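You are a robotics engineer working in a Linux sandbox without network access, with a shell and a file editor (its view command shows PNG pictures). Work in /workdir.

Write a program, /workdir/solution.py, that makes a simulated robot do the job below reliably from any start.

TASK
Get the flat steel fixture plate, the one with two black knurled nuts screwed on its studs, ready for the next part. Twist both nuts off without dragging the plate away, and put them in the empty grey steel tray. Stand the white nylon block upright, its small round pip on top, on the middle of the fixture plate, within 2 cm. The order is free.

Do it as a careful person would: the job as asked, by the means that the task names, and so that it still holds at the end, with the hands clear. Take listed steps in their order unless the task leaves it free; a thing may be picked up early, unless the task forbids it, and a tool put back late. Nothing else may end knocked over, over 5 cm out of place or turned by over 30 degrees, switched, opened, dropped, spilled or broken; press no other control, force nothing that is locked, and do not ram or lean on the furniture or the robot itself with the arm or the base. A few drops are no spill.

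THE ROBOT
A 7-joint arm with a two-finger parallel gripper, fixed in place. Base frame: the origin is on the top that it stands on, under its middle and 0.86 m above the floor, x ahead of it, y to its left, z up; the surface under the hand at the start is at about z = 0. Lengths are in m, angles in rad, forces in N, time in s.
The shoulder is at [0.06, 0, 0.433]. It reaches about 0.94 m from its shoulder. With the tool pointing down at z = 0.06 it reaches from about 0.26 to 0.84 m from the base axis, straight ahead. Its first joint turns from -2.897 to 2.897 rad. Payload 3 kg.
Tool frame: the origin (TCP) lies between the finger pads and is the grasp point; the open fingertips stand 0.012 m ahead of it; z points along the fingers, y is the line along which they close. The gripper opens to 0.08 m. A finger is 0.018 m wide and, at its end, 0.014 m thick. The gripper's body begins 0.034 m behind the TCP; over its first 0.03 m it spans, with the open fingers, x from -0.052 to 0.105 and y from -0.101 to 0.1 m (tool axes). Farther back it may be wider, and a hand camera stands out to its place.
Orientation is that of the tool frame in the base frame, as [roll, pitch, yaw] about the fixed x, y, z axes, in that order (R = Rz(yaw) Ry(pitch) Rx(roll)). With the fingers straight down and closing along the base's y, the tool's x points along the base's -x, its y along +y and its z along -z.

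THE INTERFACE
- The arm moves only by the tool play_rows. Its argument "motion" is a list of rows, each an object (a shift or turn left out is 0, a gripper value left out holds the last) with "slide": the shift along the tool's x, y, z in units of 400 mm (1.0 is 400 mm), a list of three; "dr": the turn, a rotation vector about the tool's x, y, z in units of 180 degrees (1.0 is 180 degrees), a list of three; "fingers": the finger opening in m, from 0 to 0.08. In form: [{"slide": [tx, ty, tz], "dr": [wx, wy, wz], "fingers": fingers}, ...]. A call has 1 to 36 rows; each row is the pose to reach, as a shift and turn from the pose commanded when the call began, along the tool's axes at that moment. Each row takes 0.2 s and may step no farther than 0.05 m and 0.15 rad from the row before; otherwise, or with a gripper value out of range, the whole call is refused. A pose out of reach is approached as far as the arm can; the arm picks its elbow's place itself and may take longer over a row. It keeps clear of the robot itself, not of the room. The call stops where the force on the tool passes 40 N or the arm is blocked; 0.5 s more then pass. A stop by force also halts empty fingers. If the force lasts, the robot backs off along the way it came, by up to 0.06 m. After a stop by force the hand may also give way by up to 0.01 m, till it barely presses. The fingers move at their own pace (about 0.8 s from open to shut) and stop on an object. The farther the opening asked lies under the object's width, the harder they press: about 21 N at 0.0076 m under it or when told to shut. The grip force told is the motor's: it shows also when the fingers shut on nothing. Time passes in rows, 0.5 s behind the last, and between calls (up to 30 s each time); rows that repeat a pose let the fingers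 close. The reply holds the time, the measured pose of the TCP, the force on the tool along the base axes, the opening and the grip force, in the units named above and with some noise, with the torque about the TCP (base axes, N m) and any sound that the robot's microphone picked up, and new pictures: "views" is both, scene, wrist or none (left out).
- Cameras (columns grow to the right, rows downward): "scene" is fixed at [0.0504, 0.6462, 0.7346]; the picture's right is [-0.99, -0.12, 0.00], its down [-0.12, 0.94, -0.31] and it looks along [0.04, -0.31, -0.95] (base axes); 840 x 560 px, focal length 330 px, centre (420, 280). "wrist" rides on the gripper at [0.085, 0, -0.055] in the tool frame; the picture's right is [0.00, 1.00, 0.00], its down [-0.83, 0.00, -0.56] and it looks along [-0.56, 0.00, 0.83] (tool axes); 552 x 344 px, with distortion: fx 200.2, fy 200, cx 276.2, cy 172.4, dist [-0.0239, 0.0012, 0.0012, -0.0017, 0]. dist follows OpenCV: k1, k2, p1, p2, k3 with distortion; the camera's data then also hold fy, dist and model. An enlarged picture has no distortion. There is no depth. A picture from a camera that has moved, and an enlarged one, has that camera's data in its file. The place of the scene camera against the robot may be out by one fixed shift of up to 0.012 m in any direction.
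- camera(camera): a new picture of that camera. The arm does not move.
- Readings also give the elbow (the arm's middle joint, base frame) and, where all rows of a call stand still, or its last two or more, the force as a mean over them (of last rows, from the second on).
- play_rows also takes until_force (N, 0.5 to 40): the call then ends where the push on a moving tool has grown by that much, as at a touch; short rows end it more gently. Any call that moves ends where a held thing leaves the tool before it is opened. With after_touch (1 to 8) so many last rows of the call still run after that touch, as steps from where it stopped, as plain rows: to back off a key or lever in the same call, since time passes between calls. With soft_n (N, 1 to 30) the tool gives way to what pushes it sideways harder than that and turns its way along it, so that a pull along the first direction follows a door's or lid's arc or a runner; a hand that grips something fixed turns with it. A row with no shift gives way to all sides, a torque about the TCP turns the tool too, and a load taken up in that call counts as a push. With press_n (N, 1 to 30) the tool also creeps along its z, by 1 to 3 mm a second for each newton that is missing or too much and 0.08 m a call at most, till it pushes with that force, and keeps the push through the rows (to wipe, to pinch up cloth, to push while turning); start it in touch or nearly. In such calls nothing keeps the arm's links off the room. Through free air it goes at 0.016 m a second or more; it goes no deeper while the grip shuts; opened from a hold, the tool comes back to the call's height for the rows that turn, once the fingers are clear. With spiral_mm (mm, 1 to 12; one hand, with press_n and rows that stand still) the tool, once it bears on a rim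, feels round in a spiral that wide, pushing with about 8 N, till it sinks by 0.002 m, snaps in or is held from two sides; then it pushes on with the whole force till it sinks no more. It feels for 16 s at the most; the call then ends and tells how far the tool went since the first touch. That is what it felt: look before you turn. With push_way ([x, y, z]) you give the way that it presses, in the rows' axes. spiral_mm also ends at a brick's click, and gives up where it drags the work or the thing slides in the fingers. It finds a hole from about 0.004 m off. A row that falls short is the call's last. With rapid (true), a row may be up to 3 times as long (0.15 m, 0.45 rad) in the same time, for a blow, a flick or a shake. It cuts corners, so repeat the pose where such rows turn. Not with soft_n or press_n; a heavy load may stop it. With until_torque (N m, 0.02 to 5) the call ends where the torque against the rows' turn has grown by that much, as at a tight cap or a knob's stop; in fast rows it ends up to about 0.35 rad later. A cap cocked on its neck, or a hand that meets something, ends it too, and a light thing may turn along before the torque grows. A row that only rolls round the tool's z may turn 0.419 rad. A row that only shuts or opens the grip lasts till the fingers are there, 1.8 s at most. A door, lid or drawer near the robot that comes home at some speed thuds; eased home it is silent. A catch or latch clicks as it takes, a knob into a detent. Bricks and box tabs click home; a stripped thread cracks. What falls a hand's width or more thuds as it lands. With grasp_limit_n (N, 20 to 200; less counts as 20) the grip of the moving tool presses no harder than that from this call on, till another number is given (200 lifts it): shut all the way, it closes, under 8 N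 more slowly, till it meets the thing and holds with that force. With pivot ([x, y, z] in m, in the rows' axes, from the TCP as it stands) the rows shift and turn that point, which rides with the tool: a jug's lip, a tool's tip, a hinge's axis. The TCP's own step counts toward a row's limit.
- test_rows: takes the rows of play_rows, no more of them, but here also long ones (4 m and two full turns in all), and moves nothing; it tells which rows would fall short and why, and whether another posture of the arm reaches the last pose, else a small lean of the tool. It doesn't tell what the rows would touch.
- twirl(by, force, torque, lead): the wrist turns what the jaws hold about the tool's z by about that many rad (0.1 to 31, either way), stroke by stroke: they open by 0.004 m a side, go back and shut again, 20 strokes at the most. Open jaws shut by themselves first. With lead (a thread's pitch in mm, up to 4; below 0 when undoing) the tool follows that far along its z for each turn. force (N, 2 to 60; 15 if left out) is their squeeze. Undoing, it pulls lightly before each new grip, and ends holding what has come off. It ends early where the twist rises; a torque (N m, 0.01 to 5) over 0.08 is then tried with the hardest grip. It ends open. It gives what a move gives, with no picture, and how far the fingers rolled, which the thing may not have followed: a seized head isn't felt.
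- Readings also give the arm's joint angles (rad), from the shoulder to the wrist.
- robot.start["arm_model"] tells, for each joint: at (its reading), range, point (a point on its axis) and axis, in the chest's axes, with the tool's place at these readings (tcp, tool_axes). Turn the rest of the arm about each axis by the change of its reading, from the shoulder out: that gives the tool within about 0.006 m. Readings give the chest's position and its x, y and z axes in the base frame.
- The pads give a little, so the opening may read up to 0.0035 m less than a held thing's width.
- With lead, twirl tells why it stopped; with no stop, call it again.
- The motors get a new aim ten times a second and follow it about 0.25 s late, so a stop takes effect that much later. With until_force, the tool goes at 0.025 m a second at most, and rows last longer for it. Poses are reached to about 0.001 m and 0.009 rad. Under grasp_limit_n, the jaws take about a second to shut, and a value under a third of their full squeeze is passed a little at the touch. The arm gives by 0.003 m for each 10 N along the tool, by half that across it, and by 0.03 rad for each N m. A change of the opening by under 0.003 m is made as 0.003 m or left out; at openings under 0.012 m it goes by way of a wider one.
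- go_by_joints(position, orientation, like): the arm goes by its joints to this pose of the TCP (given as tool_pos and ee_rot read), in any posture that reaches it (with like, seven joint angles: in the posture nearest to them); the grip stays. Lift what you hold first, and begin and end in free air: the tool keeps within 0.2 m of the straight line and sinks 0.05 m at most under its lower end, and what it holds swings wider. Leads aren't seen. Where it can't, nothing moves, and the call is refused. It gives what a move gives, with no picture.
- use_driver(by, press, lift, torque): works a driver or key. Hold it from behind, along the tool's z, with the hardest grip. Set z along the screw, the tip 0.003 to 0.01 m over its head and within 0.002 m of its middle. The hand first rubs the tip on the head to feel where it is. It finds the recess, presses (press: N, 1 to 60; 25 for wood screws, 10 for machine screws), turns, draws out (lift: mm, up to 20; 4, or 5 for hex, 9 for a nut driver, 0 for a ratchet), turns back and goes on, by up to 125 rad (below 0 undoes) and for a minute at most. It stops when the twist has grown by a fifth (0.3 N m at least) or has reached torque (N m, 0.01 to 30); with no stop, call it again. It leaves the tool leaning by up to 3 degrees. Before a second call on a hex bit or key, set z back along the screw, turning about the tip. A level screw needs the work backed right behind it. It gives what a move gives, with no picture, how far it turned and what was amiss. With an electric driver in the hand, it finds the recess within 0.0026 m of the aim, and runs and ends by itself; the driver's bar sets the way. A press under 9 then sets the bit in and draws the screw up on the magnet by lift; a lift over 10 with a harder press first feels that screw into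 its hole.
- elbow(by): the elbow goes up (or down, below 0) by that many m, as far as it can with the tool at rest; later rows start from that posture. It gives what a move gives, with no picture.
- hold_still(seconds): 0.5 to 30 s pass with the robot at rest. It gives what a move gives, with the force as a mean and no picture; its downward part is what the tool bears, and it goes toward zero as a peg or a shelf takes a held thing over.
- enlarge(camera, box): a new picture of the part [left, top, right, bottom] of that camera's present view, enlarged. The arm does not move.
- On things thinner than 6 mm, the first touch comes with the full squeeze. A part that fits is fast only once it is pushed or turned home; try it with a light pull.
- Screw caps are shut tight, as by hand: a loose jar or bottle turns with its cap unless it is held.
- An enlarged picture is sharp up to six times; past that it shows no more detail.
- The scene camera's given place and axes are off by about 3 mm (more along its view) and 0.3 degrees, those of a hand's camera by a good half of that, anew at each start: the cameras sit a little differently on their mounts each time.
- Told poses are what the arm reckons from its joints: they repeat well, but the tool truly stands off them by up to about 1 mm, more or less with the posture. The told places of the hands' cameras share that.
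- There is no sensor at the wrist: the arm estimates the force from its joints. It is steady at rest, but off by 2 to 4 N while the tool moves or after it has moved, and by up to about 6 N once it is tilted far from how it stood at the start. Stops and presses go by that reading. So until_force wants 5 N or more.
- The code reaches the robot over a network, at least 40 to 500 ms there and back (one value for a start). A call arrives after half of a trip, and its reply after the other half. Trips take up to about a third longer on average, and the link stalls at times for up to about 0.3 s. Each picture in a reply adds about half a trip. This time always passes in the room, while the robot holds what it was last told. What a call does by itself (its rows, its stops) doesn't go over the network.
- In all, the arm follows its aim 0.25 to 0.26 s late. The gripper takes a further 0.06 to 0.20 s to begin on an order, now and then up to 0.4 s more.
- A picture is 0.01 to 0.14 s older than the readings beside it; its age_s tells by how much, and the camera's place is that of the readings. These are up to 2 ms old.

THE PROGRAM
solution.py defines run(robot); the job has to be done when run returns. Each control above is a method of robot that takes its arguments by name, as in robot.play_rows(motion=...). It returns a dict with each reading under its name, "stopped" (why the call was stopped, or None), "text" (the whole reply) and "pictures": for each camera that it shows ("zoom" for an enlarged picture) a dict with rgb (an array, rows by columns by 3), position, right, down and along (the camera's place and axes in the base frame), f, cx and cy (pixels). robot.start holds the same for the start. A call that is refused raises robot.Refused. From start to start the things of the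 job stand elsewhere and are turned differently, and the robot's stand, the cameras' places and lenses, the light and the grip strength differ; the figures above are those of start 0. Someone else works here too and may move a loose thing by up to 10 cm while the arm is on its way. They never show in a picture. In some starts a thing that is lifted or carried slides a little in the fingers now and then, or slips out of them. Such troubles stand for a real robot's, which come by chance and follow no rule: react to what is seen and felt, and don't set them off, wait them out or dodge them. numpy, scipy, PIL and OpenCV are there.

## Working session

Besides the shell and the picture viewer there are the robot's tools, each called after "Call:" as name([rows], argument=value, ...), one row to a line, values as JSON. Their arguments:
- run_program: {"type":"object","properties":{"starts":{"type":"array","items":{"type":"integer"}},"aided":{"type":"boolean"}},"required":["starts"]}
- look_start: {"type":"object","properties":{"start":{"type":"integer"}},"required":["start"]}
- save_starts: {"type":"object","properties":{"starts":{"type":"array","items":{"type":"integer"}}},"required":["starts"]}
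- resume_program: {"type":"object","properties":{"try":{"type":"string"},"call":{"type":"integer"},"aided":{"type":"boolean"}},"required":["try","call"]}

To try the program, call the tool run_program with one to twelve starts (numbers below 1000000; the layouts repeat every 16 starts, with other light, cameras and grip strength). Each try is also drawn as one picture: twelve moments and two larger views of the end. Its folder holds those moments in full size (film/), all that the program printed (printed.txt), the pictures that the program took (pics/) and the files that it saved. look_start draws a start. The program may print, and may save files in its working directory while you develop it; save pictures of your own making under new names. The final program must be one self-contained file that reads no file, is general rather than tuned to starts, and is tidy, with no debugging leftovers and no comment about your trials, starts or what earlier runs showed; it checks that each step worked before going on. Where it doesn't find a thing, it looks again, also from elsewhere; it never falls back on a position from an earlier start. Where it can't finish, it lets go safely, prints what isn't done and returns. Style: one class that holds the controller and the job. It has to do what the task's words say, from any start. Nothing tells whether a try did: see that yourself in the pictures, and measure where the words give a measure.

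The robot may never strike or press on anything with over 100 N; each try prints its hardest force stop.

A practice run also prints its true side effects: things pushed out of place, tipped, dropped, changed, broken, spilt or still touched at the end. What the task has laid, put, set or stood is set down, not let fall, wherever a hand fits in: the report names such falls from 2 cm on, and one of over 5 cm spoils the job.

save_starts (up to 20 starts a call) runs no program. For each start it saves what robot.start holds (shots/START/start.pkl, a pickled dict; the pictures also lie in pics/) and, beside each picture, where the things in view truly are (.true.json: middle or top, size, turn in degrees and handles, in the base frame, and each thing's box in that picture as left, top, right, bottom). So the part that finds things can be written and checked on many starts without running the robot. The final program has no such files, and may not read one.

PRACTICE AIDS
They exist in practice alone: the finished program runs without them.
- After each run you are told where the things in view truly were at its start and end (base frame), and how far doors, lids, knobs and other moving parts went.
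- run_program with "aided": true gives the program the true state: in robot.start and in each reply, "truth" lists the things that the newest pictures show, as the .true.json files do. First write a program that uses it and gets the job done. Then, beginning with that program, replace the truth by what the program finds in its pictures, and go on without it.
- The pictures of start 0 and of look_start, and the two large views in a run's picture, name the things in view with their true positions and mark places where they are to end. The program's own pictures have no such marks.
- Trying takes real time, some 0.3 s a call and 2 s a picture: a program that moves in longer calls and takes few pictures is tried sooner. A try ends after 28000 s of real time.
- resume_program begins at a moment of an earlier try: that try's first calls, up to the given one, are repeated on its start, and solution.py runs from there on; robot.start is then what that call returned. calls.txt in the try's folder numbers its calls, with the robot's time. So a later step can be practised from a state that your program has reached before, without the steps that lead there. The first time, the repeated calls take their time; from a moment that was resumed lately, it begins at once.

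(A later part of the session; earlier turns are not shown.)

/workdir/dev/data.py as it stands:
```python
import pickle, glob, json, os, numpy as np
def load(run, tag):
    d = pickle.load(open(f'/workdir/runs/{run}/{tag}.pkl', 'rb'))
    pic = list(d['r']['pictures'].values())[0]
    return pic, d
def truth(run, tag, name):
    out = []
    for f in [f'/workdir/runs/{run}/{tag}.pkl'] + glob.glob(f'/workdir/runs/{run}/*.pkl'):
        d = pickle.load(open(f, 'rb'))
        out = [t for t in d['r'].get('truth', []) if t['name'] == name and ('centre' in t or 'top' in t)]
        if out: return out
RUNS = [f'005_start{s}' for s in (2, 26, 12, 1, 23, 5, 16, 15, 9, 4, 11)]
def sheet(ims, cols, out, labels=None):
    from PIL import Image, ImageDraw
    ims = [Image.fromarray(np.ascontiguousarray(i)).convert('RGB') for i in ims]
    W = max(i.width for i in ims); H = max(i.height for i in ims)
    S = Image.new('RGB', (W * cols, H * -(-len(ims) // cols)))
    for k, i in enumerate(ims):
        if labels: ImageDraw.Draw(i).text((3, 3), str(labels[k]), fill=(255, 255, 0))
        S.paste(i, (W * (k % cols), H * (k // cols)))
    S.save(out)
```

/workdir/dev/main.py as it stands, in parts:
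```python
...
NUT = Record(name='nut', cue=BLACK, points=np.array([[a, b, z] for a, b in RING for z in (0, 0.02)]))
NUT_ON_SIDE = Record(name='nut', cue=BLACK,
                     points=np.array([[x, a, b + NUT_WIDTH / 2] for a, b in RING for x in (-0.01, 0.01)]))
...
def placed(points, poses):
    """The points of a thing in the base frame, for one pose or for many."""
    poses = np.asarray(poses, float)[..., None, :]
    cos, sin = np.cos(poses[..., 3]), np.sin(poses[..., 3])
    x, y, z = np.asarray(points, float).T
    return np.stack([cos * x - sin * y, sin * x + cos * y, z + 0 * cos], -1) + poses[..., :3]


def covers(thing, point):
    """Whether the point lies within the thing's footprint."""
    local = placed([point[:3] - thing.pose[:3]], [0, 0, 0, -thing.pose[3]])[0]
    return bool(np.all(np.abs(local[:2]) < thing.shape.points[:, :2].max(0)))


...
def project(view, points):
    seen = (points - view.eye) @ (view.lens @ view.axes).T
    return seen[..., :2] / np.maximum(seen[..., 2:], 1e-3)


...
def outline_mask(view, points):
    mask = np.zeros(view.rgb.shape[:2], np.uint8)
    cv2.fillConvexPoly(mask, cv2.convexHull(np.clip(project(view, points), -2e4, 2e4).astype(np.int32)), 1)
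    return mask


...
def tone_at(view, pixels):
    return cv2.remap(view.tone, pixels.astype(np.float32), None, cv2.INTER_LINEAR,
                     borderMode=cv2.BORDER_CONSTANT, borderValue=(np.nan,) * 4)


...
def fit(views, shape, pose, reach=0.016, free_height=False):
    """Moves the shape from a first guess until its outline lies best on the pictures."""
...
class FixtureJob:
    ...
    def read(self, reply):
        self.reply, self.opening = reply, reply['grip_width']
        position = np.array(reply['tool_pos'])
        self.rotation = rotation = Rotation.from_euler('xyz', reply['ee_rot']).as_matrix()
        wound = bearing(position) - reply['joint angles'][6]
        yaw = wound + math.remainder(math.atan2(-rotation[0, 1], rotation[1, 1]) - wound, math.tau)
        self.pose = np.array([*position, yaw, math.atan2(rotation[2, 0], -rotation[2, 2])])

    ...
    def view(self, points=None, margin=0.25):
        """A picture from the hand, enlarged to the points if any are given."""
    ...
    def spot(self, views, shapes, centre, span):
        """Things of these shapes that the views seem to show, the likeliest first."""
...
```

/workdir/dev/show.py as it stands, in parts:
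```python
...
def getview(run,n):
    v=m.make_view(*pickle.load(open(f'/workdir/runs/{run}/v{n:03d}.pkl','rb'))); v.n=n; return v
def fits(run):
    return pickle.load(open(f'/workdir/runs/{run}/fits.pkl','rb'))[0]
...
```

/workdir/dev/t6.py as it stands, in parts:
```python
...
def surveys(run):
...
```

View /workdir/view/a.png

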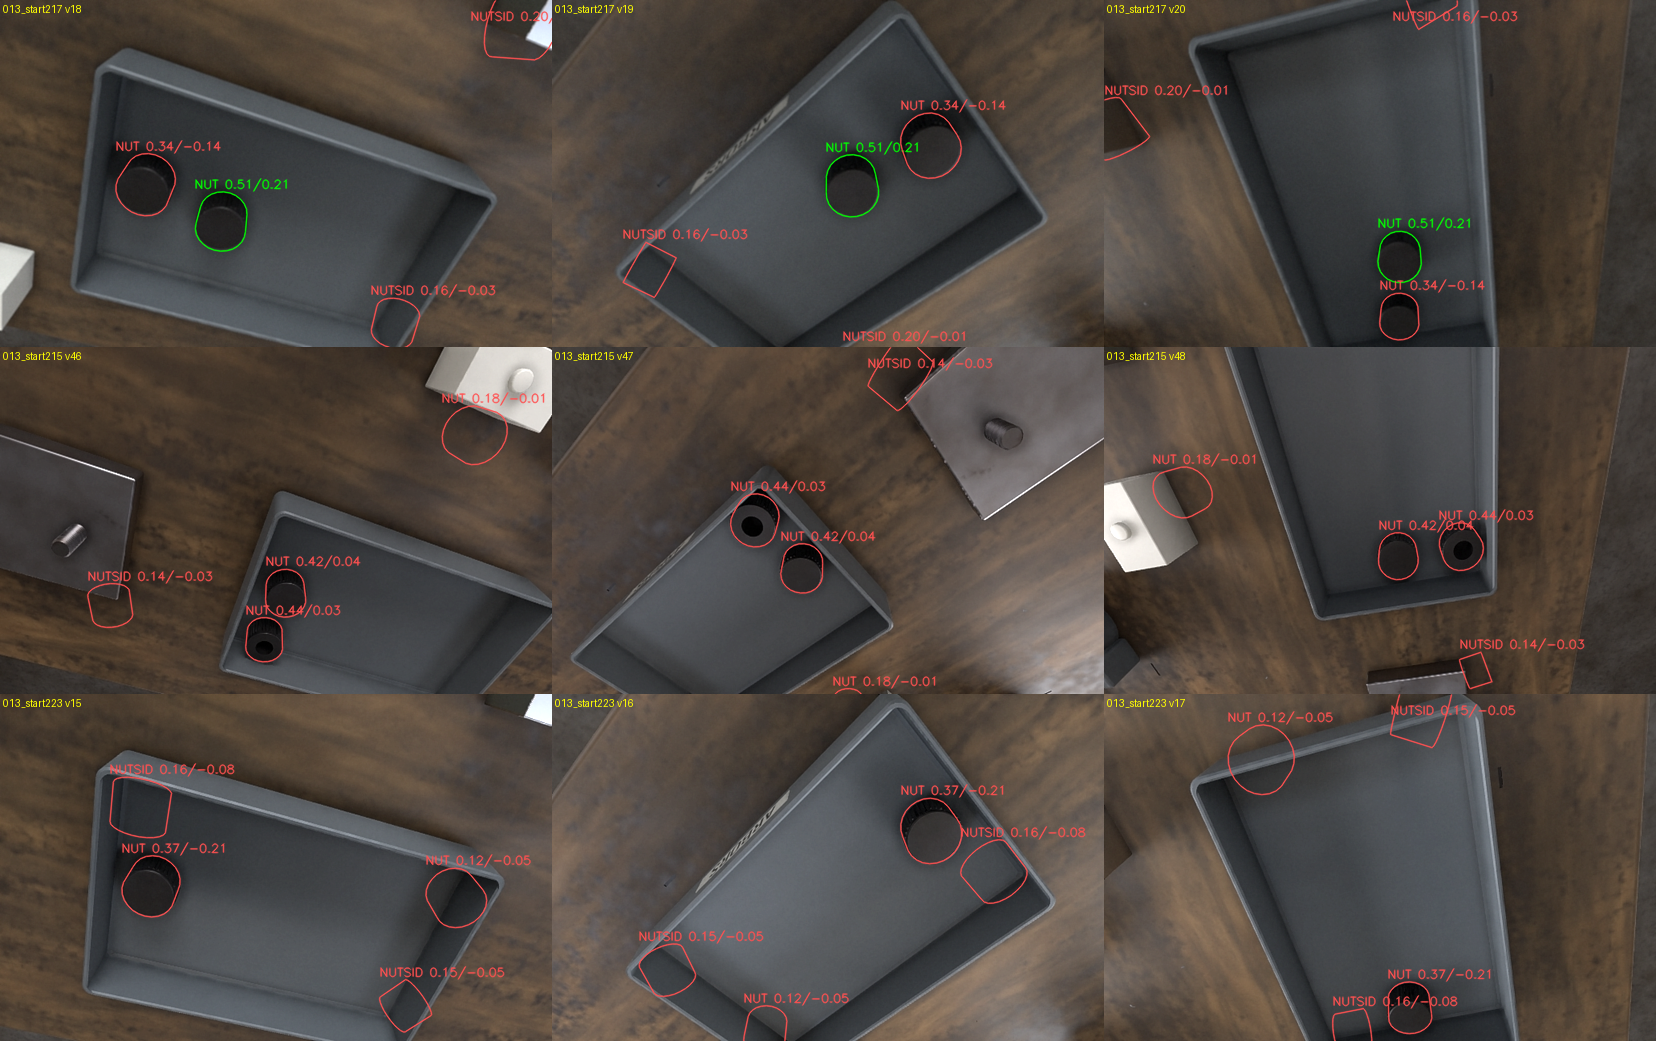

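```bash
cd /workdir/dev; cat > t7.py <<'E'
from t6 import *
def feats(views,t):
    middle=t.shape.points.mean(0); core=m.placed(middle+0.8*(t.shape.points-middle),t.pose); halo=m.placed(middle+2*(t.shape.points-middle),t.pose)
    d=[];e=[]
    for v in views:
        a=(m.outline_mask(v,core)>0)&~v.hidden; b=(m.outline_mask(v,halo)>0)&~v.hidden&~a
        if a.sum()>30:
            d.append(np.nanmedian(v.tone[...,0])-np.percentile(v.tone[a][:,0],10)); e.append(np.median(v.tone[b][:,0])-np.percentile(v.tone[a][:,0],10))
    return np.median(d),np.median(e)
def do(a):
    run,vs,c,span,tray,plate=a
    job=m.FixtureJob.__new__(m.FixtureJob); job.tray=tray; job.plate=plate
    views=[getview(run,n) for n in vs]
    r=job.spot(views,m.NUTS,c,span+.01)
    return f'{run[-3:]} v{vs[0]} '+' | '.join(f"{'T' if m.covers(tray,t.pose) else 'o'}{'U' if t.shape is m.NUT else 'S'} {t.score:.2f}/{t.weakest:.2f} d%.1f/%.1f"%feats(views,t) for t in r[:4])
if __name__=='__main__':
  jobs=[]
  for d in sorted(glob.glob('/workdir/runs/013_*')):
      s=surveys(d.split('/')[-1]); jobs+=[x for x in s if x[3]==.11][1:2]+[x for x in s if x[3]==.13][:7]
  for cue in ((-1.5,-.5,0),(-1,-.5,1.0)):
    m.NUT.cue=m.NUT_ON_SIDE.cue=cue; print(cue)
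    for l in Pool(2).map(do,jobs): print(l)
E
python t7.py
```

```text
(-1.5, -0.5, 0)
208 v18 TU 0.48/0.16 d0.9/0.9 | TU 0.33/-0.14 d1.2/0.9 | TU 0.16/-0.05 d0.7/0.7
210 v18 TU 0.50/0.17 d1.0/0.9 | TU 0.36/-0.16 d1.3/0.9 | TS 0.17/-0.05 d0.8/0.7 | oS 0.16/-0.05 d0.2/0.3
212 v18 TU 0.45/0.15 d1.2/1.1 | TU 0.44/0.06 d1.1/1.1 | TS 0.23/-0.02 d0.2/0.2
213 v18 TU 0.47/0.18 d1.0/0.9 | TU 0.37/-0.04 d1.0/0.8 | TS 0.17/-0.05 d0.6/0.4
215 v20 TU 0.37/-0.05 d1.0/0.8 | TS 0.23/0.02 d0.2/0.2 | oU 0.17/-0.07 d0.4/0.3
215 v43 oS 0.16/-0.07 d0.5/0.3
215 v46 TU 0.42/0.05 d1.1/0.9 | TU 0.44/0.02 d1.5/1.4 | oU 0.18/-0.01 d0.2/0.4 | oU 0.16/-0.07 d0.4/0.3
215 v49 oS 0.19/0.00 d0.1/0.1 | oS 0.27/-0.09 d0.9/0.7
215 v52 oS 0.33/-0.07 d1.7/1.7 | oS 0.34/-0.12 d0.9/1.1 | oS 0.25/-0.04 d0.9/0.8 | oU 0.15/-0.01 d0.1/0.4
215 v55 oS 0.17/-0.04 d0.7/0.7 | oU 0.16/-0.07 d0.7/0.7
215 v58 oS 0.15/-0.06 d0.6/0.5
215 v61 oU 0.20/-0.04 d0.6/0.6 | oU 0.18/-0.04 d0.5/0.5 | oS 0.19/-0.06 d0.6/0.6 | oS 0.16/-0.04 d0.2/0.2
216 v26 TU 0.47/0.17 d1.1/1.0 | TU 0.38/0.04 d1.1/0.9 | oS 0.23/-0.00 d0.3/0.3 | TS 0.17/-0.05 d0.7/0.5
217 v18 TU 0.50/0.20 d1.0/1.0 | TU 0.34/-0.14 d1.2/0.9 | TS 0.17/-0.04 d0.8/0.6 | oS 0.16/-0.03 d0.3/0.4
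219 v18 TU 0.46/0.13 d1.2/1.1 | TU 0.38/-0.03 d1.1/0.8 | oS 0.24/0.01 d0.3/0.3 | TS 0.17/-0.05 d0.7/0.5
220 v18 TU 0.46/0.09 d1.1/0.9 | TU 0.47/0.06 d1.1/1.1
(-1, -0.5, 1.0)
208 v18 TU 0.58/0.24 d0.9/0.9 | TU 0.45/-0.02 d1.2/0.9 | TU 0.23/0.03 d0.7/0.7 | oS 0.22/0.00 d0.6/0.4
210 v18 TU 0.61/0.26 d1.0/0.9 | TU 0.48/-0.02 d1.3/0.9 | TU 0.24/0.03 d0.7/0.6 | TU 0.22/0.00 d0.5/0.4
212 v18 TU 0.54/0.21 d1.2/1.1 | TU 0.53/0.13 d1.1/1.1 | TS 0.30/0.02 d0.2/0.2 | TS 0.21/0.02 d0.6/0.5
213 v18 TU 0.57/0.25 d1.0/0.9 | TU 0.47/0.06 d1.0/0.8 | oS 0.23/0.00 d0.6/0.3 | TS 0.17/0.02 d0.5/0.5
215 v20 TU 0.49/0.09 d1.0/0.8 | TS 0.30/0.04 d0.2/0.2 | oU 0.23/0.00 d0.4/0.3 | oS 0.21/0.00 d0.4/0.6
215 v43 oS 0.19/-0.01 d0.5/0.3 | oS 0.18/0.01 d0.1/0.1 | oS 0.18/-0.00 d0.4/0.3 | oS 0.17/0.00 d0.4/0.3
215 v46 TU 0.53/0.16 d1.1/0.9 | TU 0.55/0.14 d1.5/1.4 | oU 0.23/0.02 d0.3/0.5 | TS 0.19/0.02 d0.6/0.4
215 v49 oS 0.37/0.01 d0.9/0.7 | TS 0.23/0.01 d0.3/0.3 | oS 0.21/0.00 d0.1/0.1 | oU 0.20/0.00 d0.5/0.2
215 v52 oS 0.44/-0.01 d0.9/1.1 | oS 0.42/0.00 d1.7/1.7 | oS 0.34/0.01 d1.1/0.9 | oU 0.30/0.03 d1.0/0.7
215 v55 oS 0.23/-0.00 d0.7/0.7 | oU 0.21/0.00 d0.6/0.7 | oU 0.19/0.01 d-0.0/0.3 | oU 0.20/-0.01 d0.7/0.7
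215 v58 oU 0.23/0.00 d0.5/0.8 | oS 0.23/-0.01 d0.6/0.6 | oU 0.20/0.00 d0.5/0.8 | oS 0.19/0.01 d0.2/0.3
215 v61 TS 0.31/0.00 d1.6/1.6 | oU 0.26/0.01 d0.6/0.6 | TS 0.25/0.00 d1.1/1.1 | oS 0.25/-0.01 d0.6/0.6
216 v26 TU 0.56/0.24 d1.0/1.0 | TU 0.48/0.12 d1.1/0.9 | TS 0.23/0.01 d0.7/0.5 | TU 0.18/0.01 d0.3/0.2
217 v18 TU 0.61/0.27 d1.0/1.0 | TU 0.45/-0.01 d1.2/0.9 | TU 0.24/0.03 d0.8/0.7 | TS 0.23/0.02 d0.6/0.4
219 v18 TU 0.56/0.21 d1.2/1.1 | TU 0.49/0.06 d1.1/0.9 | oS 0.30/0.02 d0.3/0.3 | oS 0.24/0.00 d0.6/0.3
220 v18 TU 0.55/0.16 d1.1/0.9 | TU 0.57/0.13 d1.1/1.1 | TS 0.22/0.02 d0.6/0.3 | TS 0.20/0.02 d0.6/0.5
```

```bash
cd /workdir/dev; cat > t8.py <<'E'
import sys,re,glob,math,pickle,numpy as np
import main as m
from show import *
from numpy.linalg import norm
np.set_printoptions(precision=2,suppress=True)
def relief(view,block,axis):
    size=np.ptp(block.shape.points,axis=0)
    centre=block.shape.points.mean(0)+axis*size/2
    a=np.array([0,1,0.]); b=np.cross(axis,a)
    ticks=np.linspace(-.008,.008,17)
    disc=np.array([centre+u*a+v*b for u in ticks for v in ticks])
    pts=m.placed(disc,block.pose); n=m.placed([axis],[0,0,0,block.pose[3]])[0]
    d=view.eye-pts.mean(0); f=n@d/norm(d)
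    if f<.15: return np.nan
    t=m.tone_at(view,m.project(view,pts)[None])[0,:,0]
    return np.ptp(np.percentile(t,[3,97]))
for d in sorted(glob.glob('/workdir/runs/013_*')):
    run=d.split('/')[-1]
    F=fits(run); L=open(d+'/log.txt').read().split('\n'); k=0
    for i,l in enumerate(L):
        if re.search(r'> survey \[(\[.*?\]); 0.07',l):
            vs=[int(re.search(r'v(\d+)',L[i+k])[1]) for k in (1,2,3)]
            fs=sorted([f for f in F if f[0]==vs],key=lambda f:-f[3]-f[4]); f=fs[0]
            second=[g for g in fs if g[1]!=f[1]][0]
            b=m.Record(shape=getattr(m,f[1]),pose=f[2]); views=[getview(run,n) for n in vs]
            if run.endswith('213') and k: continue
            k+=1
            print(run[-3:],vs[0],f[1][6:],f'z{f[2][2]:.2f} {f[3]:.2f}/{f[4]:.2f} next {second[1][6:]} {second[3]:.2f}/{second[4]:.2f}',*[np.array([relief(v,b,np.array(ax,float)) for v in views]) for ax in ((0,0,1),(1,0,0),(-1,0,0))])
m.NUT.cue=(-1,-.5,1)
for d in sorted(glob.glob('/workdir/runs/013_*')):
    run=d.split('/')[-1]; r=[]
    for f in fits(run):
        if f[1]=='NUT' and abs(f[2][2]-.028)<1e-3: r.append(m.fit([getview(run,f[0][0])],m.NUT,f[2],.002).score)
    print(run,np.array(r[:8]))
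E
python t8.py
```

```text
208 24  z0.00 0.69/0.33 next ON_END 0.44/-0.01 [1.56 0.31 0.31] [ nan  nan 0.04] [0.41  nan  nan]
208 45  z0.02 0.57/0.35 next ON_END 0.37/0.05 [0.41 0.38 0.34] [ nan  nan 0.02] [ nan 0.01  nan]
210 24  z0.00 0.76/0.59 next ON_END 0.52/0.14 [0.36 0.37 0.37] [0.05 0.06  nan] [ nan  nan 0.07]
210 43  z0.02 0.52/0.28 next ON_END 0.35/0.04 [0.38 0.36 0.37] [ nan  nan 0.02] [ nan 0.04  nan]
212 24  z0.00 0.83/0.73 next ON_END 0.56/0.15 [0.33 0.47 0.46] [ nan  nan 0.04] [0.04  nan  nan]
212 43  z0.02 0.57/0.36 next ON_END 0.39/0.11 [0.35 0.34 0.31] [0.12  nan  nan] [ nan 0.34  nan]
213 24  z0.00 0.82/0.71 next ON_END 0.52/0.07 [0.21 0.27 0.23] [0.03 0.08  nan] [nan nan nan]
216 32  z0.00 0.84/0.75 next ON_END 0.54/0.04 [0.38 0.44 0.43] [ nan  nan 0.06] [0.04  nan  nan]
216 49  z0.02 0.59/0.36 next ON_END 0.35/0.01 [0.38 0.39 0.36] [ nan  nan 0.09] [ nan 0.04  nan]
217 24  z0.00 0.81/0.71 next ON_END 0.50/0.07 [0.34 0.37 0.38] [ nan 0.04  nan] [ nan  nan 0.04]
217 43  z0.02 0.56/0.31 next ON_END 0.38/0.10 [0.37 0.35 0.33] [0.14  nan  nan] [ nan 0.24  nan]
219 24  z0.00 0.81/0.69 next ON_END 0.56/0.13 [0.34 0.46 0.47] [ nan  nan 0.05] [0.11  nan  nan]
219 40  z0.00 0.78/0.67 next ON_END 0.51/0.08 [0.35 0.43 0.44] [ nan  nan 0.05] [0.04  nan  nan]
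219 56 ON_SIDE z0.00 0.80/0.69 next  0.39/-0.00 [0.02 0.02 0.03] [ nan  nan 0.26] [0.08  nan  nan]
219 74 ON_SIDE z0.02 0.58/0.31 next  0.31/0.00 [0.03 0.04 0.02] [0.56  nan  nan] [ nan 0.27  nan]
219 91 ON_SIDE z0.02 0.57/0.30 next  0.31/0.00 [0.03 0.05 0.03] [0.56  nan  nan] [ nan 0.27  nan]
220 24  z0.00 0.79/0.66 next ON_END 0.51/0.06 [0.31 0.34 0.38] [ nan  nan 0.07] [0.03 0.03  nan]
220 43  z0.02 0.56/0.31 next ON_END 0.41/0.12 [0.39 0.36 0.31] [0.09  nan  nan] [ nan 0.39  nan]
013_start208 [0.77 0.78 0.78 0.12 0.17 0.22 0.35 0.29]
013_start210 [0.8  0.78 0.79 0.17 0.17 0.15 0.36 0.27]
013_start212 [0.8  0.82 0.82 0.11 0.16 0.11 0.21 0.26]
013_start213 [0.81 0.81 0.8  0.12 0.17 0.16 0.17 0.17]
013_start215 [0.82 0.83 0.83 0.11 0.18 0.11 0.18 0.11]
013_start216 [0.79 0.83 0.79 0.76 0.65 0.22 0.09 0.17]
013_start217 [0.75 0.79 0.77 0.12 0.19 0.12 0.22 0.28]
013_start219 [0.79 0.82 0.81 0.13 0.2  0.14 0.19 0.12]
013_start220 [0.8  0.79 0.81 0.17 0.18 0.12 0.19 0.21]
013_start223 [0.76 0.8  0.75 0.25]
```

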